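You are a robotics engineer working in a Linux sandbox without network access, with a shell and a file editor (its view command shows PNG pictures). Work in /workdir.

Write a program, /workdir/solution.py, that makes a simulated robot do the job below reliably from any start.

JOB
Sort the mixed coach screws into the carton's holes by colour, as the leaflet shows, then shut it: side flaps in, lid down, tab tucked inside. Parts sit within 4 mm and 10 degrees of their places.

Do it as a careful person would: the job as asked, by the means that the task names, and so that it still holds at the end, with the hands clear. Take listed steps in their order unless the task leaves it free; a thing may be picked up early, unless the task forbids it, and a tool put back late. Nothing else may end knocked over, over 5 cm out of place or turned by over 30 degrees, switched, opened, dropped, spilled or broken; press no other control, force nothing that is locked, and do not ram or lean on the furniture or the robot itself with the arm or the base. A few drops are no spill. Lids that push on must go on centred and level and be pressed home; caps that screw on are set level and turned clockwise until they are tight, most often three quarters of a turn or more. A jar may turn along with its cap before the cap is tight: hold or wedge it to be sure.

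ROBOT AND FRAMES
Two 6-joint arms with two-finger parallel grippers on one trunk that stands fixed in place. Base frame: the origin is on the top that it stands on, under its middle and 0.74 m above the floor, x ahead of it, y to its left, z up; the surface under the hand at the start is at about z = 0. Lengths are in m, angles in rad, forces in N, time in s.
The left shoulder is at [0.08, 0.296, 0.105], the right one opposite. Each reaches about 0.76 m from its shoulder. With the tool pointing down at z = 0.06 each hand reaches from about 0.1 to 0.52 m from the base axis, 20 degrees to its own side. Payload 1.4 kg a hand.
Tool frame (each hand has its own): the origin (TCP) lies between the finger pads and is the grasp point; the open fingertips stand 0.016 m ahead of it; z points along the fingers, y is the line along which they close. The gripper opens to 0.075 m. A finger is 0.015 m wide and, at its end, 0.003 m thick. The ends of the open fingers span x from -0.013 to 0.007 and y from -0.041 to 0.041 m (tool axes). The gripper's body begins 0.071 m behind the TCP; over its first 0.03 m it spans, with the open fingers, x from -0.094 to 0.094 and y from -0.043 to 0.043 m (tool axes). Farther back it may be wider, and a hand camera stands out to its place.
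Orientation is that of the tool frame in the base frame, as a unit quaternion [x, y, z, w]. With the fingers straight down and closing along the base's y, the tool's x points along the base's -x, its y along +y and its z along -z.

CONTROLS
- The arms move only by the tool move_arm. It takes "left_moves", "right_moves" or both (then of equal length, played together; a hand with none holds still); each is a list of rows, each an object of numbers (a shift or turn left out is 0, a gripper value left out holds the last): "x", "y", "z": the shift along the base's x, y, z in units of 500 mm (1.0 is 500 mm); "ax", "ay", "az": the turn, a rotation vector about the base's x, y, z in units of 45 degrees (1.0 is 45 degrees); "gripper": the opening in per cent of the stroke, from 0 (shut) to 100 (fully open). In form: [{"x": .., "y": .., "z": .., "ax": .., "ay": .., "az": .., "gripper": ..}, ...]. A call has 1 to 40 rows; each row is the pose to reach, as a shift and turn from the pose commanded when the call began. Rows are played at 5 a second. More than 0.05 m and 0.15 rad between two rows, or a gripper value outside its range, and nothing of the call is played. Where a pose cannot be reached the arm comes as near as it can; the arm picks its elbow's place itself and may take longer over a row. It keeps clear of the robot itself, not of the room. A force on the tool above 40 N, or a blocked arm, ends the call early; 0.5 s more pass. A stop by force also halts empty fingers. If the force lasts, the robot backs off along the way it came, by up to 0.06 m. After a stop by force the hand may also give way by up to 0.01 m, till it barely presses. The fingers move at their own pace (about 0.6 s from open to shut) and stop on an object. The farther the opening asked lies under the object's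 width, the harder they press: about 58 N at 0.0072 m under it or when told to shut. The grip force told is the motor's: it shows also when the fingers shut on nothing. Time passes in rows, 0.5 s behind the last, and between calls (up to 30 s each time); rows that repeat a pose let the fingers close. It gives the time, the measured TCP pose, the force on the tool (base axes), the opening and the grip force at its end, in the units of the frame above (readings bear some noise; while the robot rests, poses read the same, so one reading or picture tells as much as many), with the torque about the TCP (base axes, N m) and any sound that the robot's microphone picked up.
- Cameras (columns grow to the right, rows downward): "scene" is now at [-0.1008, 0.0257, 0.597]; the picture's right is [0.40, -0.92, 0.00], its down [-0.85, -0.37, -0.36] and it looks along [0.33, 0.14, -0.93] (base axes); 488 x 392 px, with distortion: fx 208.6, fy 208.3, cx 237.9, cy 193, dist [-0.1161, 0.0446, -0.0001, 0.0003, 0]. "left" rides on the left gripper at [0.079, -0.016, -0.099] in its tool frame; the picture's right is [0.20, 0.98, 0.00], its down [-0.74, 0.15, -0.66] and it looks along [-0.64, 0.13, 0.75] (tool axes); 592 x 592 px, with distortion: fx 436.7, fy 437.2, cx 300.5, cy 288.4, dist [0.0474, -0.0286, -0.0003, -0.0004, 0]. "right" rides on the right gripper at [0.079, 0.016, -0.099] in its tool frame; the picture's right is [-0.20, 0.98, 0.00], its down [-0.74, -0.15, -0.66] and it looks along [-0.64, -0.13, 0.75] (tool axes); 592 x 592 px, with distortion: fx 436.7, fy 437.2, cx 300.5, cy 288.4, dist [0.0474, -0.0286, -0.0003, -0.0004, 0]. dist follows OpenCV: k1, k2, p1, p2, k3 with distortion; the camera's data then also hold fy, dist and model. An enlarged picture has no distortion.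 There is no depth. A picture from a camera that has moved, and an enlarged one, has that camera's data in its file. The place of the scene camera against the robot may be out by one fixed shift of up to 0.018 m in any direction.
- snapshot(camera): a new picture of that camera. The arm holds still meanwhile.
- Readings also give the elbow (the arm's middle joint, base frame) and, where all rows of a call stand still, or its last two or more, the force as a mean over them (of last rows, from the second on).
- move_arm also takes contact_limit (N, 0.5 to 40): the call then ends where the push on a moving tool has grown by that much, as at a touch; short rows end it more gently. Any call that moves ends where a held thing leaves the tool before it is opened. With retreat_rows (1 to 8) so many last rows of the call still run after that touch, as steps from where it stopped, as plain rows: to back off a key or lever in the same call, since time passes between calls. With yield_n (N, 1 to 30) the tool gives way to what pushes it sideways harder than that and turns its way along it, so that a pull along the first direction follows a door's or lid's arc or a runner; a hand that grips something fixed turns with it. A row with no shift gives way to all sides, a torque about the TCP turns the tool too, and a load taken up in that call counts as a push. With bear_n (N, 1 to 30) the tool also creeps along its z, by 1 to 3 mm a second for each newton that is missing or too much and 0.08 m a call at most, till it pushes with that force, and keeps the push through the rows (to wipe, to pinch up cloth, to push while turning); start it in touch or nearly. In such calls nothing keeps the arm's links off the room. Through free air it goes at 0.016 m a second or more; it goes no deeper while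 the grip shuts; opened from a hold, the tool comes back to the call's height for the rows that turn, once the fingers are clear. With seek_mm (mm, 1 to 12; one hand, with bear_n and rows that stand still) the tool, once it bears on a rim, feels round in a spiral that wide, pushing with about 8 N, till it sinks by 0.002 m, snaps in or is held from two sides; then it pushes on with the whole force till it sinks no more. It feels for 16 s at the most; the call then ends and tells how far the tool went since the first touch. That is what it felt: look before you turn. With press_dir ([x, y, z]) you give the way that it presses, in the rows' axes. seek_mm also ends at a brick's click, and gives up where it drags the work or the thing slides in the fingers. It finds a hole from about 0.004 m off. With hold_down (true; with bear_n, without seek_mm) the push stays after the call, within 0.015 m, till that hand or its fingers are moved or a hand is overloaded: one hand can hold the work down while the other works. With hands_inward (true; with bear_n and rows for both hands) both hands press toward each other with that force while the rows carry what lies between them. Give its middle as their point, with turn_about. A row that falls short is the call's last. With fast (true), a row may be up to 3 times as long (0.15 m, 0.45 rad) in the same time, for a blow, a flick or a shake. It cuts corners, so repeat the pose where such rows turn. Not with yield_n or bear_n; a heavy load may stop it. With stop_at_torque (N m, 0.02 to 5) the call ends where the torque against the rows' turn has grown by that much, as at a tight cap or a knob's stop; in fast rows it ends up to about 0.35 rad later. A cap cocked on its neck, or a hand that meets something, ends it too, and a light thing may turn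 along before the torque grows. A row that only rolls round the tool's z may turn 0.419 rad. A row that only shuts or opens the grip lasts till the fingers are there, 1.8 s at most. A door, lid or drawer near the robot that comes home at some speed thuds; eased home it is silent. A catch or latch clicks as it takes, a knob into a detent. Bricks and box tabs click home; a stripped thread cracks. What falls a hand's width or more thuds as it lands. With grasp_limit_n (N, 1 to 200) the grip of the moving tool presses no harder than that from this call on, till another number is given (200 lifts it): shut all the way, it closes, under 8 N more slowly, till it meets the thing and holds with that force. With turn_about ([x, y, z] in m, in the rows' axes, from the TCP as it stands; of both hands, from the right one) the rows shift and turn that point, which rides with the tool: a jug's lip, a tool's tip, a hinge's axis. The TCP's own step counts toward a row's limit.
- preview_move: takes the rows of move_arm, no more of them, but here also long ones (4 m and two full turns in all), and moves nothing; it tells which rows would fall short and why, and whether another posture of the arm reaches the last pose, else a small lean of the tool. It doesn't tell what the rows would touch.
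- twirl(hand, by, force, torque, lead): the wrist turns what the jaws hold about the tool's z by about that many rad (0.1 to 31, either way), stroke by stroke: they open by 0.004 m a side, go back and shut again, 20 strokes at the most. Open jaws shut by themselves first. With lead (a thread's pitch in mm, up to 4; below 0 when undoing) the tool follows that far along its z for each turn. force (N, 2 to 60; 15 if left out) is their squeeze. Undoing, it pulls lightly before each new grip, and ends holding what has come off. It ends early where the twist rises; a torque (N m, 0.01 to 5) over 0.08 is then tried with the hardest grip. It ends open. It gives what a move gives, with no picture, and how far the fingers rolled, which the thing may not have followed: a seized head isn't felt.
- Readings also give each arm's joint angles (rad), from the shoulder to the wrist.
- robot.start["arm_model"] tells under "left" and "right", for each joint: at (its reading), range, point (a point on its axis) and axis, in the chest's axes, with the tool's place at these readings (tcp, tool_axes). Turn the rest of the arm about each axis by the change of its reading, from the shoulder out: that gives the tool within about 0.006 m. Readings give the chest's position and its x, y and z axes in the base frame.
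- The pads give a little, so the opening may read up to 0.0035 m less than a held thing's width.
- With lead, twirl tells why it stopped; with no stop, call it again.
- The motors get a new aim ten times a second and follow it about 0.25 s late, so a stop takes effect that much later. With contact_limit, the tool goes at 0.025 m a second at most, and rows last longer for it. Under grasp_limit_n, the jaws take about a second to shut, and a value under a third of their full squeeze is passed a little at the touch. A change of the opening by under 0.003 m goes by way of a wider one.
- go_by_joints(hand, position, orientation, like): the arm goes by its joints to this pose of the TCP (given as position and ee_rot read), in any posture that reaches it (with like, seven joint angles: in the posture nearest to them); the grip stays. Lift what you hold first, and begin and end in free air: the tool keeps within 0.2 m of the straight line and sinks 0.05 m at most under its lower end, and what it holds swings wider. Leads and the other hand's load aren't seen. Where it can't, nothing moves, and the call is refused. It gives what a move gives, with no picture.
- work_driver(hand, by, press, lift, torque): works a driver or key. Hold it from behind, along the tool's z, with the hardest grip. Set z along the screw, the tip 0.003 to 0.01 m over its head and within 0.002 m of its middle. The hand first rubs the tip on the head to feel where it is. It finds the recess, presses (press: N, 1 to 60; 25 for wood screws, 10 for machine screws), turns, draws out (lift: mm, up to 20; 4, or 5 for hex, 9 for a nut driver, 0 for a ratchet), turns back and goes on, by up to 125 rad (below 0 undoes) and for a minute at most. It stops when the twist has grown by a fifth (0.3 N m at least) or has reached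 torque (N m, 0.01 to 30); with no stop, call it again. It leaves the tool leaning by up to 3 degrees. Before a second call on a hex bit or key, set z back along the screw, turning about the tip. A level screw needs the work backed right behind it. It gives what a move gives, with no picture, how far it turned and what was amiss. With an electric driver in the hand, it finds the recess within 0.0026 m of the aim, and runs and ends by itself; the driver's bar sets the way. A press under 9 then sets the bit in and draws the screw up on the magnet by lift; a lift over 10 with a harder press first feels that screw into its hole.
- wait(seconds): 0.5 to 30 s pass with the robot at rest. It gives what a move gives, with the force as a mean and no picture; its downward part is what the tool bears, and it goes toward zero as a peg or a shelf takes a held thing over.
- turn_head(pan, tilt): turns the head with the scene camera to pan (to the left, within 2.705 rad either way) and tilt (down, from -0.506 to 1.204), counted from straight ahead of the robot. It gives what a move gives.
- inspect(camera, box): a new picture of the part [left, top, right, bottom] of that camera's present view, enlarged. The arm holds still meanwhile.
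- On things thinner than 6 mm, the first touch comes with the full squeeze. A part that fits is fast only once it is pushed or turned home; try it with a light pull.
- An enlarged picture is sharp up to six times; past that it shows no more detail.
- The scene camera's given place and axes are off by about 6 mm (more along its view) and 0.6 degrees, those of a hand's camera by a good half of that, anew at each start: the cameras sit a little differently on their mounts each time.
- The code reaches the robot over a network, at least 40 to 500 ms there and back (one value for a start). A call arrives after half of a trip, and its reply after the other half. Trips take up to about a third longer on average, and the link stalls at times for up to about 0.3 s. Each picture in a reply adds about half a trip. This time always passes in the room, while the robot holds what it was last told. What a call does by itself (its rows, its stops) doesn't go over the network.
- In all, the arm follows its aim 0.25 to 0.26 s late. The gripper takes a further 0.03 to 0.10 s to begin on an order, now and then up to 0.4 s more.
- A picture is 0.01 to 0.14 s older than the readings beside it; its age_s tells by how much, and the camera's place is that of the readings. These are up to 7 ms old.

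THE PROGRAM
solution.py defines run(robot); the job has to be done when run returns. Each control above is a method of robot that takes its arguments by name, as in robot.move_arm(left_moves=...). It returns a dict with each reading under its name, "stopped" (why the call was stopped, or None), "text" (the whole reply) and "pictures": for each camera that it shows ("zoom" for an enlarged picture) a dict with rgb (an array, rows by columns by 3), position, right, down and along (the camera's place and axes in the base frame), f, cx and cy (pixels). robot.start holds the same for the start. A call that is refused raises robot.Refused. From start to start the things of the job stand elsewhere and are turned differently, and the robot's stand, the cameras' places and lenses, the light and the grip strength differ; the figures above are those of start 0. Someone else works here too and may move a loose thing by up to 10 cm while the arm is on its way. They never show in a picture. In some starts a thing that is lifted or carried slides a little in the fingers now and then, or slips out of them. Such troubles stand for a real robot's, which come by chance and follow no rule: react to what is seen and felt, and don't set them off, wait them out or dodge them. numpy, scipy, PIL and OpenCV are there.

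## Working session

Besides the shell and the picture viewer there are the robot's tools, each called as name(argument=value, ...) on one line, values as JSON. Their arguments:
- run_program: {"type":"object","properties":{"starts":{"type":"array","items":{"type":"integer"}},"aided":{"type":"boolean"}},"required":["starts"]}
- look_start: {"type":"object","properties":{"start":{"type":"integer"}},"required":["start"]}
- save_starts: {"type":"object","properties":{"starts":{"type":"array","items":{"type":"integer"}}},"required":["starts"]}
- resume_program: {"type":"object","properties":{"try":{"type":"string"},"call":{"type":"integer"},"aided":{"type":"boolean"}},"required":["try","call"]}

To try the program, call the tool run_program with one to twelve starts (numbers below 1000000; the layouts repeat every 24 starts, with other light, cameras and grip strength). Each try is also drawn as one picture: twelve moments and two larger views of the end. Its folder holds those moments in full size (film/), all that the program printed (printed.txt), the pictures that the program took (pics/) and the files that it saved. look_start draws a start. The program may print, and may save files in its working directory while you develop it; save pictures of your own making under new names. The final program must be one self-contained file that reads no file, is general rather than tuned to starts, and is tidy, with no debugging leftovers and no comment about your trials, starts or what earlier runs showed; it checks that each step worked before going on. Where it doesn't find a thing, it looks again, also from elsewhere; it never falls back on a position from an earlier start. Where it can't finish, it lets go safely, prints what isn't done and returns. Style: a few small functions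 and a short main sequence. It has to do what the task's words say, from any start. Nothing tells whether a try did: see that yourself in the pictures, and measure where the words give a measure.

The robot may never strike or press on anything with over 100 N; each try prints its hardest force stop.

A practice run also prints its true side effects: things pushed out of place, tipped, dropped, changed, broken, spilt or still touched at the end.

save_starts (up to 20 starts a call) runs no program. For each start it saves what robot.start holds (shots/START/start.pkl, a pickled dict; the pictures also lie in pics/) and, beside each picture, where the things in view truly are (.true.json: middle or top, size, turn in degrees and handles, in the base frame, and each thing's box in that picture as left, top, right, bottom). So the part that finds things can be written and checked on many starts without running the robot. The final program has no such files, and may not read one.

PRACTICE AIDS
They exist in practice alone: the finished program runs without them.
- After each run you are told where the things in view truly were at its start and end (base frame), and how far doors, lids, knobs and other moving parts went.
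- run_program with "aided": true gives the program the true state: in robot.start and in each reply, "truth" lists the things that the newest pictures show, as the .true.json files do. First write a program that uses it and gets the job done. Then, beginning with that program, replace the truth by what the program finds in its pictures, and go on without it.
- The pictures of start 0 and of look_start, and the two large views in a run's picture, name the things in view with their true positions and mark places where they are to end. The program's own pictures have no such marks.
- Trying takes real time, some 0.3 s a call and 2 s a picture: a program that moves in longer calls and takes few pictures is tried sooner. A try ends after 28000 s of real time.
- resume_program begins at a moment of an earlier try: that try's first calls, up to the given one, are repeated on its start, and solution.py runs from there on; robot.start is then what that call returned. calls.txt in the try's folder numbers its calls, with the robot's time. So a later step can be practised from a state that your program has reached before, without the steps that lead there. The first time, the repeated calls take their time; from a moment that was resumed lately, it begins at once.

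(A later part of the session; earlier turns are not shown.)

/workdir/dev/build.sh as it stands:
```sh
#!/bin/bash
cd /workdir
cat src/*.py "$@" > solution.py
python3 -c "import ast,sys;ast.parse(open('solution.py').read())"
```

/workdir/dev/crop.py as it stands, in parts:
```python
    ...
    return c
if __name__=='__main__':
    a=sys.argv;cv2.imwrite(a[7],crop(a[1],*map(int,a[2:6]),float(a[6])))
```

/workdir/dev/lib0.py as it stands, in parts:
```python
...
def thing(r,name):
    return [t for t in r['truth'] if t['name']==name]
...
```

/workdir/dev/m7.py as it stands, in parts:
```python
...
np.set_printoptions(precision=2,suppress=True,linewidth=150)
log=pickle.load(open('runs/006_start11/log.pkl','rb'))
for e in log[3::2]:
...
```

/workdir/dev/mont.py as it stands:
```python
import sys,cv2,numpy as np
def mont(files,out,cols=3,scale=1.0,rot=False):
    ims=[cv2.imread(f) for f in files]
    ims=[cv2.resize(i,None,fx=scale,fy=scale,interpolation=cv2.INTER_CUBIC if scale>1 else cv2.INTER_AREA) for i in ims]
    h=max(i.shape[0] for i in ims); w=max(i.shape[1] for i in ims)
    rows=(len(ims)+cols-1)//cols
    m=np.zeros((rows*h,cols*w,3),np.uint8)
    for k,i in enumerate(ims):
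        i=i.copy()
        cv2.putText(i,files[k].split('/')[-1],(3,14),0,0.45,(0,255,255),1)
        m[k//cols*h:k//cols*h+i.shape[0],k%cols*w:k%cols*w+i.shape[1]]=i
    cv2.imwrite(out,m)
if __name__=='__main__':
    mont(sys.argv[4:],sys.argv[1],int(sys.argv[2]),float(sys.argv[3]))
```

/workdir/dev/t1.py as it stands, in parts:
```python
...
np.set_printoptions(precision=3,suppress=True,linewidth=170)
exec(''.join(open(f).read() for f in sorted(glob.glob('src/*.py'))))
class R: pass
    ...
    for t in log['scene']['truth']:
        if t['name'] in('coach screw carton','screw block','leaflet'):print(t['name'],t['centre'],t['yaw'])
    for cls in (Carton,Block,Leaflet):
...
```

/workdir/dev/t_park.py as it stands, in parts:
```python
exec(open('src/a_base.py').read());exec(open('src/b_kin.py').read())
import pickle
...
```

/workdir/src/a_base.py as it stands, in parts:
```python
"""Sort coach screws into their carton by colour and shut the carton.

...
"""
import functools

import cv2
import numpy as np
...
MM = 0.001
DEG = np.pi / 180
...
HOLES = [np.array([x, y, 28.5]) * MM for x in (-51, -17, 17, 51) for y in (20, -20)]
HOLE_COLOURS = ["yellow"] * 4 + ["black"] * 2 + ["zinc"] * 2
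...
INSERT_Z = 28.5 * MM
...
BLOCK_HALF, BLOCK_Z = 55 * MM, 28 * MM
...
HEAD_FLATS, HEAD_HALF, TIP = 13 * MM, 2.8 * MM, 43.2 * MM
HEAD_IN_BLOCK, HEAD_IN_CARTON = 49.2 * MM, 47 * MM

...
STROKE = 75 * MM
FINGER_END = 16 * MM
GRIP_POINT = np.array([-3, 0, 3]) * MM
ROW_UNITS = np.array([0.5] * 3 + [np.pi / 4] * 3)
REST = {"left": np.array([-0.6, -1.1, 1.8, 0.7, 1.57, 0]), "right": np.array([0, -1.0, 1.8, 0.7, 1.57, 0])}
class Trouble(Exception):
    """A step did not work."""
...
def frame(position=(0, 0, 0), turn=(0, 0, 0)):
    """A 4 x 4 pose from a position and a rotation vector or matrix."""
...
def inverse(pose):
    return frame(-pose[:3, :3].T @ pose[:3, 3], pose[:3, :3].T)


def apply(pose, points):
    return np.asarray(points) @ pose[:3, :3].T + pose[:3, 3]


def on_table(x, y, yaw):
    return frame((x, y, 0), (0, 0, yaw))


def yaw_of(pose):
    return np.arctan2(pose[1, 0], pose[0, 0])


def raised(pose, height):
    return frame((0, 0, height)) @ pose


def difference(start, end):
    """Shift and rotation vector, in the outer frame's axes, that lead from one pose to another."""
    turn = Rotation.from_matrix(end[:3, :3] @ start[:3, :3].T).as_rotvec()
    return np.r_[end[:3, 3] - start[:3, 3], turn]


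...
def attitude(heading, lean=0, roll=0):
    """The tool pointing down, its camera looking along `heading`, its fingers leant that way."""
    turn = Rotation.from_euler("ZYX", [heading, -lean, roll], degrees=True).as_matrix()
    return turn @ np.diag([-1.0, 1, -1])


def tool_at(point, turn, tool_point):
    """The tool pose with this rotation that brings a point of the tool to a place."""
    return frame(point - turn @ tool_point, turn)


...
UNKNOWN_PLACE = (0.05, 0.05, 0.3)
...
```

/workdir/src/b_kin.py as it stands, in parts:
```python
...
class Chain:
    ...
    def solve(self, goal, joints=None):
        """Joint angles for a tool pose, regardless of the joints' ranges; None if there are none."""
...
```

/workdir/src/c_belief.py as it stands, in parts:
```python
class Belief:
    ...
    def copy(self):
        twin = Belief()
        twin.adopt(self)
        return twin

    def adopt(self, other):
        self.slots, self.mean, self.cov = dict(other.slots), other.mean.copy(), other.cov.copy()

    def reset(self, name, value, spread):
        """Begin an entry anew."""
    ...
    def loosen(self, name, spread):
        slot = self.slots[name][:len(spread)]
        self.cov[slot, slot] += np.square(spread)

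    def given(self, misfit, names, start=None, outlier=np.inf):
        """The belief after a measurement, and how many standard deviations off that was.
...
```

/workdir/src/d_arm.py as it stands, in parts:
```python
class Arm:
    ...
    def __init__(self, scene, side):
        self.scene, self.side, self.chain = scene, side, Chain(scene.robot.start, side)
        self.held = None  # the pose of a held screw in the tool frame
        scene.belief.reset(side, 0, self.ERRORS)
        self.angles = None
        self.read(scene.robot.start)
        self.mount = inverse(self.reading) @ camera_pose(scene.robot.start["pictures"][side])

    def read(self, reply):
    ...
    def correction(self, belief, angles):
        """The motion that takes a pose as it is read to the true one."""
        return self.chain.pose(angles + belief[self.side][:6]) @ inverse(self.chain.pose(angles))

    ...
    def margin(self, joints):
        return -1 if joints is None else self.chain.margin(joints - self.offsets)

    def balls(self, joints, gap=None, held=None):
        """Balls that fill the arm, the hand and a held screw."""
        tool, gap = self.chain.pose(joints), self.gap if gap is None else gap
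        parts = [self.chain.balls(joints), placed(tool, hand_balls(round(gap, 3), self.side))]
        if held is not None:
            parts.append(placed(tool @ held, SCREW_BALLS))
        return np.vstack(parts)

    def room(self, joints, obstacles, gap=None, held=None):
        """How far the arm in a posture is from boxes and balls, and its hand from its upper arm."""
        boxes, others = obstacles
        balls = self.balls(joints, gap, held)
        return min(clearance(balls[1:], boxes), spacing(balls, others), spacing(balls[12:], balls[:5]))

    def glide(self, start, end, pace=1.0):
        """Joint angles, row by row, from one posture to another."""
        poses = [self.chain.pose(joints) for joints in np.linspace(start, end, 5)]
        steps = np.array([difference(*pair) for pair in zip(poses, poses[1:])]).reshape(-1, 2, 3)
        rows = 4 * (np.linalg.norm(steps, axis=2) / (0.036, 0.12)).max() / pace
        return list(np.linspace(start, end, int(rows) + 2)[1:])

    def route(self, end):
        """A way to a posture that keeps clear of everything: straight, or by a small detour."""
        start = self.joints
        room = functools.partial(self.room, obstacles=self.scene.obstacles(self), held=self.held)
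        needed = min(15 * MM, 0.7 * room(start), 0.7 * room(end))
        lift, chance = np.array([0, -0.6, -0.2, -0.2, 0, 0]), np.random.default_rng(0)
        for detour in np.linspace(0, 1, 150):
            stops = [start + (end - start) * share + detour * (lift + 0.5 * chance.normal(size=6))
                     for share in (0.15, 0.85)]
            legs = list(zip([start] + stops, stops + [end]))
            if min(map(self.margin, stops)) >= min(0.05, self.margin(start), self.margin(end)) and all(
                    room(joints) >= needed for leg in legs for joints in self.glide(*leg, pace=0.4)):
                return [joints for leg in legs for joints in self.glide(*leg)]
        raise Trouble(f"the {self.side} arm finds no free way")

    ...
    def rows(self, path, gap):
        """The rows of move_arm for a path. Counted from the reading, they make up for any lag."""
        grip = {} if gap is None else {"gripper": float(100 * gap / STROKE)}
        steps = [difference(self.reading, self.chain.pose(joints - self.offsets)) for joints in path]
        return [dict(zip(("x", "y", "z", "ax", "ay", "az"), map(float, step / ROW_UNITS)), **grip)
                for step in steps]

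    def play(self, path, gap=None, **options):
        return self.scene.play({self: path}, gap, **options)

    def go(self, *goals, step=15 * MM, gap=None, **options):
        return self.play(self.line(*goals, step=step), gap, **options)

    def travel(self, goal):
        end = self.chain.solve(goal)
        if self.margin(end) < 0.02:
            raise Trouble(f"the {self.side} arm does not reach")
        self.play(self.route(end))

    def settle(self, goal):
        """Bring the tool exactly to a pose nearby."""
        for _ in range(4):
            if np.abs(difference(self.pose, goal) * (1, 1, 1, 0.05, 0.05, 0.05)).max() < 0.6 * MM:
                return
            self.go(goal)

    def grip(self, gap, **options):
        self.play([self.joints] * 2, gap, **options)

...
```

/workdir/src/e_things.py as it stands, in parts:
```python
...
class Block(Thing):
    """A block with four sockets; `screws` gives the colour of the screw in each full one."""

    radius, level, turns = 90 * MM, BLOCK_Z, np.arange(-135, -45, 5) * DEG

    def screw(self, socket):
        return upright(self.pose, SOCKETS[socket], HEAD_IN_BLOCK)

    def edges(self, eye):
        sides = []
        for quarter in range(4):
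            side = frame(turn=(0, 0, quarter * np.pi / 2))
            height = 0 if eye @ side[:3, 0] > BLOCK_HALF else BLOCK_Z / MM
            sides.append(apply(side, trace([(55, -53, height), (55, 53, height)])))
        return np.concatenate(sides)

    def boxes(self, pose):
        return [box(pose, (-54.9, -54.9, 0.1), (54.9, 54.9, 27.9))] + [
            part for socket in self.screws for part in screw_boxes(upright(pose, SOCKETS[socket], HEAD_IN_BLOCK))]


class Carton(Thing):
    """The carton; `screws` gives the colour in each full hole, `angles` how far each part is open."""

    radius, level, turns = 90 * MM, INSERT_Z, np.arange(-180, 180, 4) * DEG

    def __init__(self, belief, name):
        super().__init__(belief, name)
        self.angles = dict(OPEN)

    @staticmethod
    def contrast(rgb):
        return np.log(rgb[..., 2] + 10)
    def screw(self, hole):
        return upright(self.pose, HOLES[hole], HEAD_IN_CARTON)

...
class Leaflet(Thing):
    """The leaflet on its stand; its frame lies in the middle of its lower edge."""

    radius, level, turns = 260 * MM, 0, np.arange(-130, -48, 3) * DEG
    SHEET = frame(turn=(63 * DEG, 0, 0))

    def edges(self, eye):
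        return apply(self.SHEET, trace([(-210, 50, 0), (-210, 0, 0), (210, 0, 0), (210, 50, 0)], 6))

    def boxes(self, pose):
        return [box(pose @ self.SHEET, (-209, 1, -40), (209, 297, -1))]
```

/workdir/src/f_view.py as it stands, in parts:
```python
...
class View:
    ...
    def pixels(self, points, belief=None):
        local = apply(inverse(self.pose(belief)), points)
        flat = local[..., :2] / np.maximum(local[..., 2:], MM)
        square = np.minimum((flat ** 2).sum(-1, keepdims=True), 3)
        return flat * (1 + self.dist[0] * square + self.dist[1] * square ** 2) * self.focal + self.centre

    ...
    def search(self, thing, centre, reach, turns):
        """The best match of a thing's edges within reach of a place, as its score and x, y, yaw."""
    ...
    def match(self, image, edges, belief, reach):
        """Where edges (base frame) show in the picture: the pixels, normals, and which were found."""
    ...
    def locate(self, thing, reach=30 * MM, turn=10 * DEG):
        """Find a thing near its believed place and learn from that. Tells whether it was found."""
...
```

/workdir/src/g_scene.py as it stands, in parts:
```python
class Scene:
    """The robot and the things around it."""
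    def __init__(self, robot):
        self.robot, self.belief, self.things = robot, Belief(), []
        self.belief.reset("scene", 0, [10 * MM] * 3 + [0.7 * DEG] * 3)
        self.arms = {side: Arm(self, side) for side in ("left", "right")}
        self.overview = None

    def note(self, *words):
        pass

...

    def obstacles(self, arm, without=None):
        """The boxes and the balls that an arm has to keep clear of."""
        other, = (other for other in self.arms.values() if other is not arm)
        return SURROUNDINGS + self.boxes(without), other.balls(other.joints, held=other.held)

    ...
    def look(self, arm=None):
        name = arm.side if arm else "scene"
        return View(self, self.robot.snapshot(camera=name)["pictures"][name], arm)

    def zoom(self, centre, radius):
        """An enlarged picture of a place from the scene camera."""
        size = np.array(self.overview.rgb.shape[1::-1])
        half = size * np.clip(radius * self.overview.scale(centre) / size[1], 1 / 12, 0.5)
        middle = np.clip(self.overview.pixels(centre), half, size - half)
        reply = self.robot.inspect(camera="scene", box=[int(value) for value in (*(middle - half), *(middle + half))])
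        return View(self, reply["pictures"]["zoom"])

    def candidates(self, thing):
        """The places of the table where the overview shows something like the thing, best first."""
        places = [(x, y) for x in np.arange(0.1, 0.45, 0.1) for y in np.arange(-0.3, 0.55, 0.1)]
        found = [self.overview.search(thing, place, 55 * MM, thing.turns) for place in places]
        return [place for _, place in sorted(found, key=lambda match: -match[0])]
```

```bash
cd /workdir; python3 - <<'EOF'
s=open('src/e_things.py').read()
s=s.replace("radius, level, turns = 90 * MM, BLOCK_Z, np.arange(-135, -45, 5) * DEG","radius, level, tile, turns = 90 * MM, BLOCK_Z, 0.16, np.arange(-135, -45, 6) * DEG")
s=s.replace("radius, level, turns = 90 * MM, INSERT_Z, np.arange(-180, 180, 4) * DEG","radius, level, tile, turns = 90 * MM, INSERT_Z, 0.32, np.arange(-160, -20, 5) * DEG")
s=s.replace("radius, level, turns = 260 * MM, 0, np.arange(-130, -48, 3) * DEG","radius, level, tile, turns = 350 * MM, 0, 0.16, np.arange(-120, -58, 3) * DEG")
s=s.replace("[(-210, 50, 0), (-210, 0, 0), (210, 0, 0), (210, 50, 0)]","[(-210, 100, 0), (-210, 0, 0), (210, 0, 0), (210, 100, 0)]")
open('src/e_things.py','w').write(s)
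s=open('src/a_base.py').read()
s=s.replace("GRIP_POINT = np.array([-3, 0, 3]) * MM","GRIP_POINT = np.array([-2, 0, 6]) * MM\nPICK_GAP, RELEASE_GAP, SQUEEZE = 28 * MM, 20 * MM, 30  # the squeeze is in newtons")
s=s.replace("HEAD_IN_CARTON = 49.2 * MM, 47 * MM","HEAD_IN_CARTON = 49.2 * MM, 45 * MM")
open('src/a_base.py','w').write(s)
s=open('src/g_scene.py').read()
i=s.index("    def candidates")
s=s[:i]+'''    def find(self, thing):
        """Look for a thing all over the table with the scene camera, and add it to the known ones."""
        places = itertools.product(np.arange(0.06, 0.38, thing.tile) + thing.tile / 2,
                                   np.arange(-0.38, 0.58, thing.tile) + thing.tile / 2)
        matches = [self.overview.search(thing, place, 0.55 * thing.tile, thing.turns) for place in places]
        ranked = [place for _, place in sorted(matches, key=lambda match: -match[0])
                  if all(np.linalg.norm(place[:2] - other.pose[:2, 3]) > 0.09 for other in self.things)]
        for place in ranked[:3]:
            self.belief.reset(thing.name, place, UNKNOWN_PLACE)
            if self.zoom(np.array([*place[:2], thing.level]), thing.radius + 15 * MM).locate(thing):
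                self.things.append(thing)
                return thing
        raise Trouble(f"the {thing.name} is not to be seen")

    def rest(self):
        for arm in sorted(self.arms.values(), key=lambda arm: -arm.pose[2, 3]):
            arm.rest()

    def survey(self, pan=0.3):
        """Find the things and the colours of the screws in the blocks, with the arms out of the way."""
        self.robot.turn_head(pan=pan, tilt=1.05)
        self.overview, self.things = self.look(), []
        self.find(self.carton)
        for block in self.blocks:
            self.find(block)
            view = self.zoom(apply(block.pose, (0, 0, BLOCK_Z)), 75 * MM)
            wood = np.median([view.colour(block.pose @ frame((x, y, BLOCK_Z + HEAD_HALF)))
                              for x, y in ((0, 0), (0.04, 0), (-0.04, 0), (0, 0.04), (0, -0.04))], axis=0)
            colours = [view.colour(block.screw(socket)) for socket in range(4)]
            self.note("colours", wood, colours)
            block.screws = {socket: name for socket, rgb in enumerate(colours) if (name := screw_colour(rgb, wood))}
        self.find(self.leaflet)
'''
s=s.replace("        self.overview = None\n","""        self.carton, self.leaflet = Carton(self.belief, "carton"), Leaflet(self.belief, "leaflet")
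        self.blocks = [Block(self.belief, name) for name in ("first block", "second block")]
        self.overview = None
""")
open('src/g_scene.py','w').write(s)
s=open('src/a_base.py').read()
s=s.replace("import functools\n","import functools\nimport itertools\n")
open('src/a_base.py','w').write(s)
s=open('src/f_view.py').read()
s+='''
    def fingertips(self):
        """Learn how a hand's camera sits from where it sees the open fingertips."""
        belief, arm = self.scene.belief, self.arm
        tips = apply(arm.reading, [(6 * MM, way * (arm.gap / 2 + 1.4 * MM), 15 * MM) for way in (-1, 1)])

        def expected(trial):
            return self.pixels(apply(arm.correction(trial, self.angles), tips), trial)

        seen = []
        for left, top in expected(belief).astype(int) - 45:
            window = cv2.resize(self.rgb[top:top + 90, left:left + 90].max(2), None, fx=4, fy=4)
            labels, count = ndimage.label(window < (np.percentile(window, 2) + np.median(window)) / 2)
            rows, columns = np.nonzero(labels == 1 + np.bincount(labels[-1], minlength=count + 1)[1:].argmax())
            seen.append((left + (columns[rows < rows.min() + 8].mean() + 0.5) / 4 - 0.5, top + rows.min() / 4 - 0.5))
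        fitted, surprise = belief.given(lambda trial: (expected(trial) - seen).ravel() / 0.8, (self.name,))
        self.scene.note("tips", self.name, seen, surprise, fitted[self.name][6:9] / MM)
        if surprise < 4.5:
            belief.adopt(fitted)
        return surprise < 4.5


def screw_colour(rgb, wood):
    """The name of the colour seen at the place of a screw's head; None if that is the bare block."""
    red, green, blue = rgb + 5
    if blue / red < 0.65 and green / red > 0.66:
        return "yellow"
    if green / red < 0.75 or blue / red > 1.3:
        return None
    return "zinc" if red > 0.8 * wood[0] else "black"
'''
open('src/f_view.py','w').write(s)
EOF
cat > src/h_sort.py <<'EOF'


# ---------------------------------------------------------------- sorting

def in_hand(lean):
    """The pose in the tool frame of an upright screw taken with this lean."""
    return frame(GRIP_POINT, attitude(0, lean).T @ attitude(0))


def ease(arm, poses, obstacles, gap, held=None, wanted=5 * MM):
    """How well an arm reaches these poses: 1 at best, under 0 if it does not or would touch something."""
    worst, joints = 1, None
    for pose in poses:
        joints = arm.chain.solve(pose, joints)
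        worst = min(worst, (arm.margin(joints) - 0.03) / 0.15)
        if worst < 0:
            break
        worst = min(worst, arm.room(joints, obstacles, gap, held) / wanted)
    return worst


def best_grip(arm, screw, held, obstacles, gap):
    """Of the six ways to hold a standing screw by its flats, the best: its ease and the tool's pose."""
    ways = []
    for turn in np.arange(6) * 60 * DEG:
        tool = screw @ frame(turn=(0, 0, turn)) @ inverse(held)
        score = ease(arm, [raised(tool, height * MM) for height in (2, 15, 35, 60)], obstacles, gap)
        ways.append((score - 0.1 * abs(arm.chain.solve(tool)[5]) if score > 0 else score, tool))
    return max(ways, key=lambda way: way[0])


def plan(scene, colour, arms):
    """Choose a screw of this colour, its hole, the arm and its lean."""
    carton, choices = scene.carton, []
    holes = [hole for hole, name in enumerate(HOLE_COLOURS) if name == colour and hole not in carton.screws]
    for arm, lean in itertools.product(arms, (15, 22, 29, 36)):
        obstacles, held = scene.obstacles(arm, resting=True), in_hand(lean)
        picks = [(best_grip(arm, block.screw(socket), held, obstacles, PICK_GAP)[0], block, socket)
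                 for block in scene.blocks for socket, name in block.screws.items()
                 if name == colour and scene.nearest_arm(block) is arm]
        if picks:
            pick_ease, block, socket = max(picks, key=lambda pick: pick[0])
            for hole in holes:
                place_ease, _ = best_grip(arm, carton.screw(hole), held, obstacles, RELEASE_GAP)
                near = HOLES[hole][0] * (1 if arm.side == "right" else -1)
                score = min(pick_ease, place_ease)
                choices.append((score > 0, score + 30 * near - abs(lean - 22) / 100, arm, lean, block, socket, hole))
    return max(choices, key=lambda choice: choice[:2], default=(False,))


def viewpoint(arm, thing, heading, lean=20, wanted=20 * MM):
    """A tool pose, turned about as asked, from which the hand's camera has the thing in view."""
    target, obstacles = apply(thing.pose, (0, 0, thing.level)), arm.scene.obstacles(arm)
    for swing, tip, distance in itertools.product((0, 25, -25, 50, -50, 80, -80), (0, 12, -12, 24), (0.21, 0.24, 0.27)):
        sight = apply(arm.mount, np.array([0, -0.35, 0.94]) * distance)
        pose = tool_at(target, attitude(heading + swing, lean + tip), sight)
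        if ease(arm, [pose], obstacles, PICK_GAP, arm.held, wanted) >= 0.99:
            return pose
    raise Trouble(f"the {arm.side} hand gets no view of the {thing.name}")


def heading_of(tool):
    """The heading and the lean of a tool pose."""
    return np.arctan2(-tool[0, 1], tool[1, 1]) / DEG, np.arcsin(-tool[2, 0]) / DEG


def check(arm, thing, **search):
    """Look at a thing with the hand's camera; it must be about where it was."""
    view = arm.scene.look(arm)
    if not view.locate(thing, **search):
        raise Trouble(f"the {thing.name} is not where it was")
    return view


def calibrate(arm):
    """Learn the errors of an arm's readings by looking at the carton from two sides."""
    carton = arm.scene.carton
    away = carton.pose[:2, 3] - arm.chain.points[0, :2]
    for swing in (-25, 25):
        arm.travel(viewpoint(arm, carton, np.arctan2(away[1], away[0]) / DEG + swing, wanted=35 * MM))
        check(arm, carton, reach=45 * MM)
    arm.calibrated = True


def pick(arm, block, socket, lean):
    """Take a screw out of its block."""
    scene, held = arm.scene, in_hand(lean)

    def grip_pose():
        score, tool = best_grip(arm, block.screw(socket), held, scene.obstacles(arm), PICK_GAP)
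        if score < 0:
            raise Trouble("the screw is out of reach")
        return tool

    arm.grip(PICK_GAP)
    arm.travel(viewpoint(arm, block, *heading_of(grip_pose())))
    check(arm, block)
    place = inverse(block.pose) @ grip_pose()
    arm.travel(raised(block.pose @ place, 25 * MM))
    check(arm, block, reach=8 * MM, turn=2.5 * DEG)
    if arm.go(block.pose @ place, step=5 * MM, contact_limit=15):
        raise Trouble("the fingers met something above the screw")
    arm.settle(block.pose @ place)
    held[[0, 2], 3] = apply(inverse(arm.pose), block.screw(socket)[:3, 3])[[0, 2]]
    arm.grip(0, grasp_limit_n=SQUEEZE)
    scene.note("gripped", arm.gap, held[:3, 3] / MM)
    if not HEAD_FLATS - 2 * MM < arm.gap < HEAD_FLATS + 0.5 * MM:
        raise Trouble("the fingers did not get the screw by its flats")
    arm.held = held
    colour = block.screws.pop(socket)
    arm.go(raised(arm.pose, 60 * MM), step=8 * MM)
    return colour


def place(arm, hole, colour):
    """Put the held screw into its hole."""
    scene, carton = arm.scene, arm.scene.carton

    def grip_pose():
        score, tool = best_grip(arm, carton.screw(hole), arm.held, scene.obstacles(arm), RELEASE_GAP)
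        if score < 0:
            raise Trouble("the hole is out of reach")
        return tool

    arm.travel(viewpoint(arm, carton, *heading_of(grip_pose())))
    check(arm, carton)
    seat = inverse(carton.pose) @ grip_pose()
    arm.travel(raised(carton.pose @ seat, 60 * MM))
    arm.go(raised(carton.pose @ seat, 33 * MM))
    check(arm, carton, reach=8 * MM, turn=2.5 * DEG)
    arm.settle(raised(carton.pose @ seat, 31 * MM))
    scene.note("over hole", hole)
    touched = arm.go(raised(carton.pose @ seat, 1 * MM), step=4 * MM, contact_limit=12)
    scene.note("seated", touched, arm.force, difference(carton.pose @ seat, arm.pose)[:3] / MM)
    arm.grip(RELEASE_GAP)
    arm.held, carton.screws[hole] = None, colour
    scene.belief.loosen(carton.name, (1 * MM, 1 * MM, 0.5 * DEG))
    arm.go(raised(arm.pose, 55 * MM))


def sort(scene):
    last = None
    for colour in HOLE_COLOURS:
        arms = list(scene.arms.values())
        choice = plan(scene, colour, [last]) if last else (False,)
        if not choice[0]:
            choice = plan(scene, colour, arms)
        if not choice[0]:
            raise Trouble(f"no {colour} screw can be brought to its hole")
        _, score, arm, lean, block, socket, hole = choice
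        scene.note("plan", colour, arm.side, lean, block.name, socket, hole, score)
        if last and last is not arm:
            last.rest()
        if not arm.calibrated:
            calibrate(arm)
        place(arm, hole, pick(arm, block, socket, lean))
        last = arm
    last.rest()
EOF
cat > src/z_main.py <<'EOF'


def stand_up(scene):
    """Draw both hands back and up, away from the things, and find their cameras' places."""
    paths = {}
    for side, arm in scene.arms.items():
        drawn_back = np.r_[arm.joints[0], -0.7, arm.joints[2:]]
        paths[arm] = arm.glide(arm.joints, drawn_back) + arm.glide(drawn_back, REST[side])
    scene.play(paths, STROKE)
    for arm in scene.arms.values():
        scene.look(arm).fingertips()


def run(robot):
    scene = Scene(robot)
    stand_up(scene)
    scene.survey()
    sort(scene)
EOF
python3 - <<'EOF'
s=open('/workdir/src/g_scene.py').read()
s=s.replace('''    def obstacles(self, arm, without=None):''','''    def nearest_arm(self, thing):
        return self.arms["left" if thing.pose[1, 3] > self.carton.pose[1, 3] else "right"]

    def obstacles(self, arm, without=None, resting=False):''')
s=s.replace("other.balls(other.joints, held=other.held)","other.balls(REST[other.side] if resting else other.joints)")
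open('/workdir/src/g_scene.py','w').write(s)
s=open('/workdir/src/d_arm.py').read()
s=s.replace("        self.angles = None\n","        self.angles, self.calibrated = None, False\n")
open('/workdir/src/d_arm.py','w').write(s)
EOF
cat > dev/t2.py <<'EOF'
# offline planning check on all layouts (truth from shots; left block from logs where hidden)
import sys,pickle,time,glob,json
import numpy as np
np.set_printoptions(precision=3,suppress=True,linewidth=170)
exec(''.join(open(f).read() for f in sorted(glob.glob('src/*.py'))))
class R: pass
def layout(n):
    T=[]
    for f in glob.glob(f'shots/{n}/pics/*.true.json'):
        for t in json.load(open(f))['things']:
            if not any(u['name']==t['name'] and u['centre']==t['centre'] for u in T):T.append(t)
    r=R();r.start=pickle.load(open(f'shots/{n}/start.pkl','rb'));s=Scene(r);bl=list(s.blocks)
    for t in T:
        p=np.r_[t['centre'][:2],t.get('yaw',0)*DEG]
        if t['name']=='coach screw carton':th=s.carton
        elif t['name']=='screw block':th=bl.pop(0);th.screws={0:'yellow',3:'yellow',1:'black',2:'zinc'}
        elif t['name']=='leaflet':th=s.leaflet;p[:2]=apply(on_table(*p),(0,-0.096,0))[:2]
        else:continue
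        s.belief.reset(th.name,p,UNKNOWN_PLACE);s.things.append(th)
    for b in bl:s.blocks.remove(b)
    for b in s.blocks:
        for k in range(4):
            c=b.screw(k)[:2,3]
            for t in T:
                if t['name'].endswith('coach screw') and np.linalg.norm(c-t['centre'][:2])<.01:b.screws[k]=t['name'].split()[0]
    for a in s.arms.values():put(a,REST[a.side])
    return s
def put(a,q):a.angles=q.copy();a.reading=a.chain.pose(q)
if __name__=='__main__':
  for n in map(int,sys.argv[1:]):
    s=layout(n);t0=time.time();out=[];last=None
    for colour in HOLE_COLOURS:
        ch=plan(s,colour,[last]) if last else (False,)
        if not ch[0]:ch=plan(s,colour,list(s.arms.values()))
        if not ch[0]:out.append('FAIL '+colour);continue
        _,sc,arm,lean,block,socket,hole=ch;ob=s.obstacles(arm)
        a,ta=best_grip(arm,block.screw(socket),in_hand(lean),ob,PICK_GAP);b,tb=best_grip(arm,s.carton.screw(hole),in_hand(lean),ob,RELEASE_GAP)
        v=''
        try:va=viewpoint(arm,block,*heading_of(ta));v+='%d'%round(heading_of(va)[0]-heading_of(ta)[0])
        except Trouble:v+='X'
        arm.held=in_hand(lean)
        try:vb=viewpoint(arm,s.carton,*heading_of(tb));v+='/%d'%round(heading_of(vb)[0]-heading_of(tb)[0])
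        except Trouble:v+='/X'
        arm.held=None
        out.append('%s%d l%d %.1f %.1f %s'%(arm.side[0],hole,lean,a,b,v));last=arm
        s.carton.screws[hole]=block.screws.pop(socket)
    print(n,len(s.blocks),'%.0fs'%(time.time()-t0),' | '.join(out))
EOF
python3 dev/t2.py 0 1 2 5 16
```

```text
0 2 16s l0 l15 0.8 0.9 0/0 | l1 l22 0.6 0.9 0/0 | r2 l22 0.9 1.0 0/0 | r3 l22 0.9 1.0 0/0 | r4 l22 0.9 1.0 0/0 | l5 l15 1.0 1.0 0/0 | l6 l22 0.6 1.0 0/0 | r7 l22 0.7 1.0 0/0
1 2 14s l0 l22 0.9 0.9 0/0 | l1 l15 0.9 0.9 0/0 | r2 l22 1.0 1.0 0/0 | r3 l22 0.6 1.0 0/0 | r5 l15 1.0 1.0 0/0 | l4 l22 0.9 0.9 0/0 | l7 l22 1.0 1.0 0/0 | r6 l22 0.9 1.0 0/0
2 2 16s l0 l22 0.9 0.9 0/0 | l1 l15 0.7 0.9 0/0 | r2 l29 1.0 1.0 0/0 | r3 l29 1.0 0.8 0/0 | r4 l22 1.0 1.0 0/0 | l5 l22 0.9 0.9 0/25 | l6 l22 0.9 1.0 0/25 | r7 l22 1.0 1.0 0/0
5 2 16s l0 l22 1.0 1.0 0/0 | l1 l22 0.6 1.0 0/0 | r2 l22 1.0 1.0 0/0 | r3 l22 1.0 1.0 0/0 | r4 l22 1.0 1.0 0/0 | l5 l22 0.9 1.0 0/0 | l7 l15 1.0 0.9 0/0 | r6 l22 1.0 1.0 0/0
16 2 16s l0 l22 0.9 1.0 0/0 | l1 l15 1.0 0.9 0/0 | r2 l22 0.9 0.9 0/0 | r3 l22 0.9 0.8 0/0 | r4 l22 0.9 0.9 0/0 | FAIL black | r6 l22 0.9 0.9 0/0 | l7 l22 0.9 1.0 0/0
```

```bash
cd /workdir; cat > dev/dbg.py <<'EOF'


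# ======== development harness (not part of the final program)
import pickle, time, traceback, os
np.set_printoptions(precision=2, suppress=True, linewidth=200)
class Recorder:
    def __init__(s, robot):
        s._r = robot; s.start = robot.start; s.Refused = robot.Refused; s.log = []; s.truth = robot.start.get('truth', []); s.time = 0
    def __getattr__(s, name):
        def call(**kw):
            r = getattr(s._r, name)(**kw)
            s.log.append((name, kw, r)); s.truth = r.get('truth', s.truth); s.time = r.get('time', s.time)
            if r.get('stopped'): NOTE.write('   STOP %s\n' % r['stopped'])
            for l in r['text'].split('\n'):
                if 'sound' in l.lower() or 'heard' in l.lower(): NOTE.write('   TEXT %s\n' % l[:300])
            return r
        return call
NOTE = open('notes.txt', 'w')
def _fmt(w):
    if isinstance(w, (float, np.floating)): return '%.3g' % w
    if isinstance(w, (list, tuple)): return '[' + ' '.join(map(_fmt, w)) + ']'
    return str(w)
def _true_carton(s):
    t = [t for t in s.robot.truth if t['name'] == 'coach screw carton']
    return on_table(*t[0]['centre'][:2], t[0]['yaw'] * DEG) if t else None
def _note(s, *words):
    extra = ''
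    if words[0] == 'locate':
        p = s.belief[words[2]] if words[2] in s.belief.slots else None
        ts = [t for t in s.robot.truth if t['name'] in ('coach screw carton', 'screw block') and np.linalg.norm(p[:2] - t['centre'][:2]) < .05]
        if ts: extra = ' prior err %s %.1f' % ((p[:2] - ts[0]['centre'][:2]) / MM, p[2] / DEG - ts[0]['yaw'])
    if words[0] in ('over hole', 'seated', 'plan', 'truth') and _true_carton(s) is not None:
        C = inverse(_true_carton(s))
        for t in s.robot.truth:
            if t['name'].endswith('coach screw'):
                p = apply(C, t['centre']) / MM
                if abs(p[0]) < 90 and abs(p[1]) < 60: extra += ' %s%s t%s y%.0f' % (t['name'][0], p.round().astype(int), t['tilt'], (t['yaw'] - yaw_of(inverse(C)) / DEG + 30) % 60 - 30)
    NOTE.write('#%d t%.0f %s%s\n' % (len(s.robot.log), s.robot.time, ' '.join(map(_fmt, words)), extra)); NOTE.flush()
Scene.note = _note
_run = run
def run(robot):
    rec = Recorder(robot); t0 = time.time()
    try: _run(rec)
    except Exception: traceback.print_exc(file=NOTE); print(traceback.format_exc()[-300:])
    NOTE.write('real %.0f s cpu %.0f\n' % (time.time() - t0, time.process_time())); NOTE.flush()
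    pickle.dump((rec.start, rec.log), open('log.pkl', 'wb'))
EOF
dev/build.sh dev/dbg.py
```

```text
(no output)
```

run_program(starts=[1], aided=true)

```text
start 1: the program ran to its end; ended at 40 s after 19 calls; force stops 0; side effects: none; picture: runs/012_start1/film.png
truly, at the start (base frame, m): coach screw carton middle [0.131, 0.016, 0.028], turned -71.0 degrees; yellow coach screw middle [0.171, 0.312, 0.029], turned -53.0 degrees; yellow coach screw middle [0.241, 0.303, 0.029], turned -53.0 degrees; yellow coach screw middle [0.189, -0.247, 0.029], turned -78.0 degrees; yellow coach screw middle [0.227, -0.188, 0.029], turned -78.0 degrees; black coach screw middle [0.202, 0.272, 0.029], turned -53.0 degrees; black coach screw middle [0.238, -0.237, 0.029], turned -78.0 degrees; zinc coach screw middle [0.211, 0.342, 0.029], turned -53.0 degrees; zinc coach screw middle [0.178, -0.199, 0.029], turned -78.0 degrees; leaflet middle [0.428, 0.382, 0.133], turned -88.0 degrees; screw block middle [0.206, 0.307, 0.014], turned -53.0 degrees; screw block middle [0.208, -0.218, 0.014], turned -78.0 degrees; coach screw carton tab middle [0.222, 0.047, 0.132], turned to 36.0 degrees (shut 5.0, open 100.0); coach screw carton lid middle [0.199, 0.039, 0.092], turned to 128.0 degrees (shut 0.0, open 200.0); left coach screw carton flap middle [0.102, 0.097, 0.069], turned to 132.0 degrees (shut 0.0, open 200.0); right coach screw carton flap middle [0.159, -0.067, 0.068], turned to 138.0 degrees (shut 0.0, open 200.0)
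truly, at the end (base frame, m): coach screw carton middle [0.131, 0.016, 0.028], turned -71.0 degrees; yellow coach screw middle [0.171, 0.312, 0.029], turned -53.0 degrees; yellow coach screw middle [0.241, 0.303, 0.029], turned -53.0 degrees; yellow coach screw middle [0.189, -0.247, 0.029], turned -78.0 degrees; yellow coach screw middle [0.227, -0.188, 0.029], turned -78.0 degrees; black coach screw middle [0.202, 0.272, 0.029], turned -53.0 degrees; black coach screw middle [0.238, -0.237, 0.029], turned -78.0 degrees; zinc coach screw middle [0.211, 0.342, 0.029], turned -53.0 degrees; zinc coach screw middle [0.178, -0.199, 0.029], turned -78.0 degrees; screw block middle [0.206, 0.307, 0.014], turned -53.0 degrees; left coach screw carton flap middle [0.102, 0.097, 0.069], turned to 132.0 degrees (shut 0.0, open 200.0); coach screw carton tab middle [0.222, 0.047, 0.132], turned to 36.0 degrees (shut 5.0, open 100.0); coach screw carton lid middle [0.199, 0.039, 0.092], turned to 128.0 degrees (shut 0.0, open 200.0); leaflet middle [0.428, 0.382, 0.133], turned -88.0 degrees; right coach screw carton flap middle [0.159, -0.067, 0.068], turned to 138.0 degrees (shut 0.0, open 200.0); screw block middle [0.208, -0.218, 0.014], turned -78.0 degrees
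truly, parts that move: coach screw carton tab turns from 5 (shut) to 100 (open) degrees: 36 at the start, 36 to 36 on the way, 36 at the end; coach screw carton lid turns from 0 (shut) to 200 (open) degrees: 128 at the start, 128 to 128 on the way, 128 at the end; left coach screw carton flap turns from 0 (shut) to 200 (open) degrees: 132 at the start, 132 to 132 on the way, 132 at the end; right coach screw carton flap turns from 0 (shut) to 200 (open) degrees: 138 at the start, 138 to 138 on the way, 138 at the end
~~~^^^^^^^^^^^^^^^^^^^^^^^^^^
  File "solution.py", line 874, in pick
    place = inverse(block.pose) @ grip_pose()
                                  ~~~~~~~~~^^
  File "solution.py", line 868, in grip_pose
    raise Trouble("the screw is out of reach")
<run_path>.Trouble: the screw is out of reach
```

```bash
cd /workdir; cat $(ls -d runs/* | tail -1)/notes.txt
```

```text
#2 t4 tips left [[164 191] [424 238]] 2.25 [1.29 2.48 7.24]
#3 t4 tips right [[188 244] [436 201]] 0.89 [-2.38  0.88  0.29]
#6 t6 locate scene carton 212 0.981 0.0291 prior err [12.5  7.5] 1.0
#7 t6 locate scene first block 140 1 0.15 prior err [13.  9.] -3.0
#8 t6 colours [99.9  67.51 53.39] [[182.63 181.67 182.7 ] [170.01 129.77  47.07] [157.05 118.64  42.93] [30.75 27.84 25.99]]
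#9 t6 locate scene second block 134 0.957 0.0925 prior err [12.  9.] 2.0
#10 t6 colours [88.83 62.46 53.83] [[156.07 118.1   44.21] [153.93 153.15 157.59] [33.63 30.31 29.09] [151.95 113.6   40.86]]
#11 t6 locate scene leaflet 74 0.712 0.114
#11 t6 plan yellow left 22 second block 0 0 2.47
#14 t30 locate left carton 204 0.986 2.02 prior err [12.98  5.15] 0.3
#16 t34 locate left carton 190 0.974 1.68 prior err [ 1.78 -2.86] 0.1
#19 t40 locate left second block 88 1 2.9 prior err [ 6.38 -7.54] 0.4
Traceback (most recent call last):
  File "solution.py", line 995, in run
    try: _run(rec)
         ~~~~^^^^^
  File "solution.py", line 952, in run
    sort(scene)
    ~~~~^^^^^^^
  File "solution.py", line 932, in sort
    place(arm, hole, pick(arm, block, socket, lean))
                     ~~~~^^^^^^^^^^^^^^^^^^^^^^^^^^
  File "solution.py", line 874, in pick
    place = inverse(block.pose) @ grip_pose()
                                  ~~~~~~~~~^^
  File "solution.py", line 868, in grip_pose
    raise Trouble("the screw is out of reach")
<run_path>.Trouble: the screw is out of reach
real 68 s cpu 20
```

```bash
cd /workdir; cat > dev/replay.py <<'EOF'
"""python3 dev/replay.py rundir [script] : replays the logged replies through the present src; script runs after, with S (scene) and L (locals of the frames)"""
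import sys,pickle,glob,os,traceback,io
import numpy as np
src=''.join(open(f).read() for f in sorted(glob.glob('/workdir/src/*.py')))
dbg=open('/workdir/dev/dbg.py').read().replace("open('notes.txt', 'w')","sys.stdout if not os.environ.get('Q') else open('/dev/null','w')")
open('/tmp/sol.py','w').write(src+dbg)
exec(compile(src+dbg,'/tmp/sol.py','exec'))
start,log=pickle.load(open(sys.argv[1]+'/log.pkl','rb'))
class End(BaseException):pass
class Fake:
    Refused=ValueError
    def __init__(s):s.start=start;s.i=0
    def __getattr__(s,name):
        def call(**kw):
            while s.i<len(log) and name=='move_arm'!=log[s.i][0] and False:pass
            if s.i>=min(len(log),int(os.environ.get('N',9999))):raise End('end')
            if log[s.i][0]!=name:
                if name=='move_arm':return next(e[2] for e in log[s.i-1::-1] if e[0]=='move_arm')
                while s.i<len(log) and log[s.i][0]=='move_arm':
                    for a in S.arms.values():a.read(log[s.i][2])
                    s.i+=1
                if s.i>=len(log) or log[s.i][0]!=name:raise End('diverged')
            s.i+=1;return log[s.i-1][2]
        return call
_init=Scene.__init__
def _i(s,r):
    global S;S=s;_init(s,r)
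Scene.__init__=_i
L={}
try:_run(Recorder(Fake()))
except (Exception,End) as e:
    print('ENDED',repr(e))
    tb=e.__traceback__
    if not isinstance(e,(End,Trouble)):traceback.print_exc()
    while tb:
        if tb.tb_frame.f_code.co_filename=='/tmp/sol.py':L.update(tb.tb_frame.f_locals)
        tb=tb.tb_next
if len(sys.argv)>2:exec(sys.argv[2])
EOF
Q=1 python3 dev/replay.py runs/012_start1 "
arm=L['arm'];b=S.blocks[1];print(b.pose[:2,3],arm.offsets/DEG,S.belief['left'][6:9]*1000,S.belief['scene']*1000)
ob=S.obstacles(arm)
for k in range(6):
    tool=b.screw(0)@frame(turn=(0,0,k*60*DEG))@inverse(in_hand(22))
    print(np.array(heading_of(tool)),end=' ')
    for h in (2,15,35,60):
        q=arm.chain.solve(raised(tool,h*MM))
        print(None if q is None else (round(arm.margin(q),2),round(arm.room(q,ob,PICK_GAP)*1000,1)),end=' ')
    print(q)
"
```

```text
ENDED Trouble('the screw is out of reach')
[0.2 0.3] [-0.54  0.81  0.04  1.6  -2.29  2.47] [0.39 2.95 6.32] [ 7.14 19.01 -9.58 -1.09  0.1  -5.07]
[37.85 22.  ] (np.float64(0.41), np.float64(-2.8)) (np.float64(0.36), np.float64(4.9)) (np.float64(0.3), np.float64(15.2)) (np.float64(0.22), np.float64(25.7)) [ 0.09 -0.84  2.35  1.35  1.83  0.71]
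[-22.15  22.  ] (np.float64(0.42), np.float64(-8.7)) (np.float64(0.38), np.float64(-11.9)) (np.float64(0.32), np.float64(-11.0)) (np.float64(0.24), np.float64(-0.8)) [-0.22 -0.86  2.36  1.32  1.36 -0.57]
[-82.15  22.  ] (np.float64(0.22), np.float64(3.6)) (np.float64(0.16), np.float64(4.0)) (np.float64(0.09), np.float64(16.8)) (np.float64(-0.01), np.float64(26.2)) [-0.32 -0.64  2.28  1.57  1.19 -1.77]
[-142.15   22.  ] (np.float64(-0.68), np.float64(-8.6)) (np.float64(-0.68), np.float64(1.5)) (np.float64(-0.68), np.float64(7.3)) (np.float64(-0.68), np.float64(14.4)) [-0.19 -0.47  2.23  1.73  1.4  -2.7 ]
[157.85  22.  ] (np.float64(-0.69), np.float64(-9.6)) (np.float64(-0.69), np.float64(0.8)) (np.float64(-0.69), np.float64(6.3)) (np.float64(-0.69), np.float64(13.4)) [ 0.01 -0.46  2.22  1.74  1.71  2.79]
[97.85 22.  ] (np.float64(0.19), np.float64(3.6)) (np.float64(0.14), np.float64(4.0)) (np.float64(0.06), np.float64(19.0)) (np.float64(-0.03), np.float64(27.0)) [ 0.16 -0.61  2.27  1.6   1.94  1.89]
```

```bash
cd /workdir; python3 - <<'EOF'
s=open('src/h_sort.py').read()
s=s.replace("for height in (2, 15, 35, 60)]","for height in (35, 2, 15)]")
s=s.replace("(15, 22, 29, 36)","(8, 15, 22, 29, 36, 43)")
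s=s.replace('''def viewpoint(''','''def above(arm, pose, least=30 * MM, most=65 * MM):
    """The pose straight above this one, as high as the arm comfortably goes."""
    heights = np.arange(most, least, -5 * MM)
    fits = (height for height in heights if arm.margin(arm.chain.solve(raised(pose, height))) > 0.04)
    return raised(pose, next(fits, least))


def viewpoint(''')
s=s.replace("arm.go(raised(arm.pose, 60 * MM), step=8 * MM)","arm.go(above(arm, arm.pose), step=8 * MM)")
s=s.replace("arm.travel(raised(carton.pose @ seat, 60 * MM))","arm.travel(above(arm, carton.pose @ seat))")
s=s.replace("arm.go(raised(arm.pose, 55 * MM))","arm.go(above(arm, arm.pose))")
s=s.replace('''        if not arm.calibrated:
            calibrate(arm)
''','')
s=s.replace('''    last = None
    for colour''','''    for arm in reversed(scene.arms.values()):
        scene.rest()
        calibrate(arm)
    last = arm
    for colour''')
s=s.replace("    arm.calibrated = True\n","")
open('src/h_sort.py','w').write(s)
s=open('src/d_arm.py').read()
s=s.replace("        self.angles, self.calibrated = None, False\n","        self.angles = None\n")
s=s.replace('''        needed = min(15 * MM, 0.7 * room(start), 0.7 * room(end))
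''','''        ends = [(self.chain.pose(joints)[:3, 3], 0.7 * room(joints) - MM) for joints in (start, end)]

        def free(joints):
            place = self.chain.pose(joints)[:3, 3]
            needed = min(tight + 0.15 * np.linalg.norm(place - near) for near, tight in ends)
            return room(joints) >= min(15 * MM, needed)

''')
s=s.replace("room(joints) >= needed for leg","free(joints) for leg")
s=s.replace("        room = functools.partial(self.room, obstacles=self.scene.obstacles(self), held=self.held)\n\n","        room = functools.partial(self.room, obstacles=self.scene.obstacles(self), held=self.held)\n")
open('src/d_arm.py','w').write(s)
s=open('dev/t2.py').read()
s=s.replace("    for a in s.arms.values():put","    for a in s.arms.values():s.belief.mean[s.belief.slots[a.side][:6]]=np.random.default_rng(n+len(a.side)).normal(size=6)*1.4*DEG\n    for a in s.arms.values():put")
s=s.replace("out.append('%s%d l%d %.1f %.1f %s'%(arm.side[0],hole,lean,a,b,v))","out.append('%s%d:%d %.1f %s'%(arm.side[0],hole,lean,min(a,b),v if v!='0/0' else ''))")
open('dev/t2.py','w').write(s)
EOF
(python3 dev/t2.py $(seq 0 11) > /tmp/a.txt &  python3 dev/t2.py $(seq 12 23) > /tmp/b.txt; wait); cat /tmp/a.txt /tmp/b.txt
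python3 dev/mont.py dev/v.png 4 0.7 $(ls runs/012_start1/pics/*.png | grep -v 000_ | grep -E "left|right")
```

```text
0 2 20s l1:8 1.0  | l0:22 0.6  | r2:22 0.9  | r3:22 0.9  | r4:22 0.9  | l5:15 1.0  | l6:22 0.6  | r7:8 0.9 
1 2 11s l0:22 0.9  | l1:15 0.9  | r2:22 1.0  | r3:22 0.6  | r5:15 1.0  | l4:22 0.9  | l7:22 1.0  | r6:22 0.9 
2 2 13s l0:22 0.9  | l1:15 0.7  | r3:22 1.0  | r2:29 1.0  | r4:22 1.0  | l5:22 0.9 0/25 | l6:22 0.9 0/25 | r7:22 1.0 
3 2 13s l0:22 0.9  | l1:22 0.6  | r2:22 0.9  | r3:15 0.9  | r4:22 0.9  | l5:15 1.0  | l6:22 1.0  | r7:22 0.9 
4 2 13s l0:22 0.9  | l1:22 0.9  | r2:22 1.0  | r3:22 1.0  | r4:22 1.0  | FAIL black | r6:22 0.9  | l7:22 0.9 
5 2 13s l0:22 1.0  | l1:22 0.6  | r2:22 1.0  | r3:22 1.0  | r4:22 1.0  | l5:22 0.9  | l7:15 0.9  | r6:22 1.0 
6 2 15s l0:22 0.9  | l1:22 0.9  | r2:22 0.9  | r3:29 0.8 50/0 | r4:22 0.8 50/0 | l5:22 0.9  | l6:22 0.9  | r7:22 0.8 
7 2 14s l1:8 1.0 25/0 | l0:22 0.6 -25/0 | r2:22 0.9  | r3:22 0.8  | r4:22 0.9  | l5:22 0.6 25/0 | l7:8 0.9 25/0 | r6:22 0.8 
8 2 13s l0:22 0.9  | l1:8 0.9  | r2:22 0.8 0/25 | r3:22 0.8  | r4:22 0.8 0/25 | l5:22 0.7  | l6:22 0.9  | r7:22 0.8 
9 2 14s l0:22 0.9  | l1:22 0.9  | r3:22 1.0  | r2:22 0.9  | r5:22 1.0  | FAIL black | r7:22 0.9  | l6:22 0.9 
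10 2 17s l1:15 0.9 X/0 | l0:22 0.6 X/0 | r2:22 0.9  | r3:22 0.9  | r4:22 0.9  | l5:15 1.0 X/0 | l6:22 0.6 X/0 | r7:22 0.9 
11 2 15s l1:15 1.0  | l0:22 0.6  | r2:22 1.0  | r3:8 1.0  | r4:22 1.0  | l5:22 0.6  | l6:22 0.6  | r7:22 0.9 
12 2 18s l0:22 0.9  | l1:8 1.0  | r2:15 0.9  | r3:22 0.6  | r4:22 0.9 0/25 | l5:22 0.7  | l6:22 0.9  | r7:22 0.6 0/25
13 2 14s l0:22 0.9  | l1:22 0.9  | r2:22 0.9 25/0 | r3:22 0.8 -25/0 | r4:22 0.9 25/0 | l5:15 1.0  | l6:22 1.0  | r7:22 0.8 -25/0
14 2 12s l0:22 0.9  | l1:15 0.9  | r2:22 0.9 25/0 | r3:22 0.9 25/0 | r4:22 0.9 25/0 | l5:22 0.6  | l6:22 1.0  | r7:22 0.8 -25/0
15 2 13s l0:22 0.9  | l1:22 0.9  | r2:22 0.9  | r3:22 0.9  | r4:22 0.9  | l5:22 0.9  | l6:22 0.9  | r7:22 0.9 
16 2 13s l0:22 0.9  | l1:15 0.9  | r2:22 0.9  | r3:22 0.9  | r4:22 0.9  | FAIL black | r6:22 0.9  | l7:22 0.9 
17 2 13s l0:22 0.9  | l1:22 0.6  | r2:22 0.8 25/25 | r3:22 0.8 -25/0 | r4:22 0.8 25/25 | FAIL black | r6:22 0.8 -25/25 | l7:22 0.9 
18 2 14s l1:22 0.9  | l0:22 0.9  | r2:22 0.9 25/0 | r3:22 0.7  | r4:22 0.9 25/0 | l5:22 0.9  | r6:22 0.8 310/0 | FAIL zinc
19 2 13s l0:22 0.9 -25/0 | l1:15 0.9 -25/0 | r3:22 1.0  | r2:22 1.0  | r5:22 1.0  | l4:22 0.9 -25/0 | l6:22 0.9 -25/0 | r7:22 1.0 
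20 2 13s l0:22 0.9  | l1:22 0.6 -25/0 | r3:22 1.0  | r2:22 0.9  | r5:22 1.0  | l4:15 0.9  | l6:22 0.6 -25/0 | r7:22 0.9 
21 2 12s l0:22 0.9  | l1:22 0.9  | r2:22 0.9  | r3:22 0.9  | r4:22 0.9  | l5:15 0.9  | l6:22 0.9  | r7:22 0.9 
22 2 14s l0:22 0.9  | l1:22 0.9  | r2:22 0.9 0/25 | r3:22 0.9  | r4:22 1.0 0/25 | l5:15 0.9  | l6:22 0.9  | r7:22 0.9 
23 2 16s l0:22 0.9  | l1:15 1.0  | r2:22 1.0 0/25 | r3:8 1.0  | r4:22 1.0 0/25 | FAIL black | r6:22 0.9 0/25 | l7:22 0.9 
```

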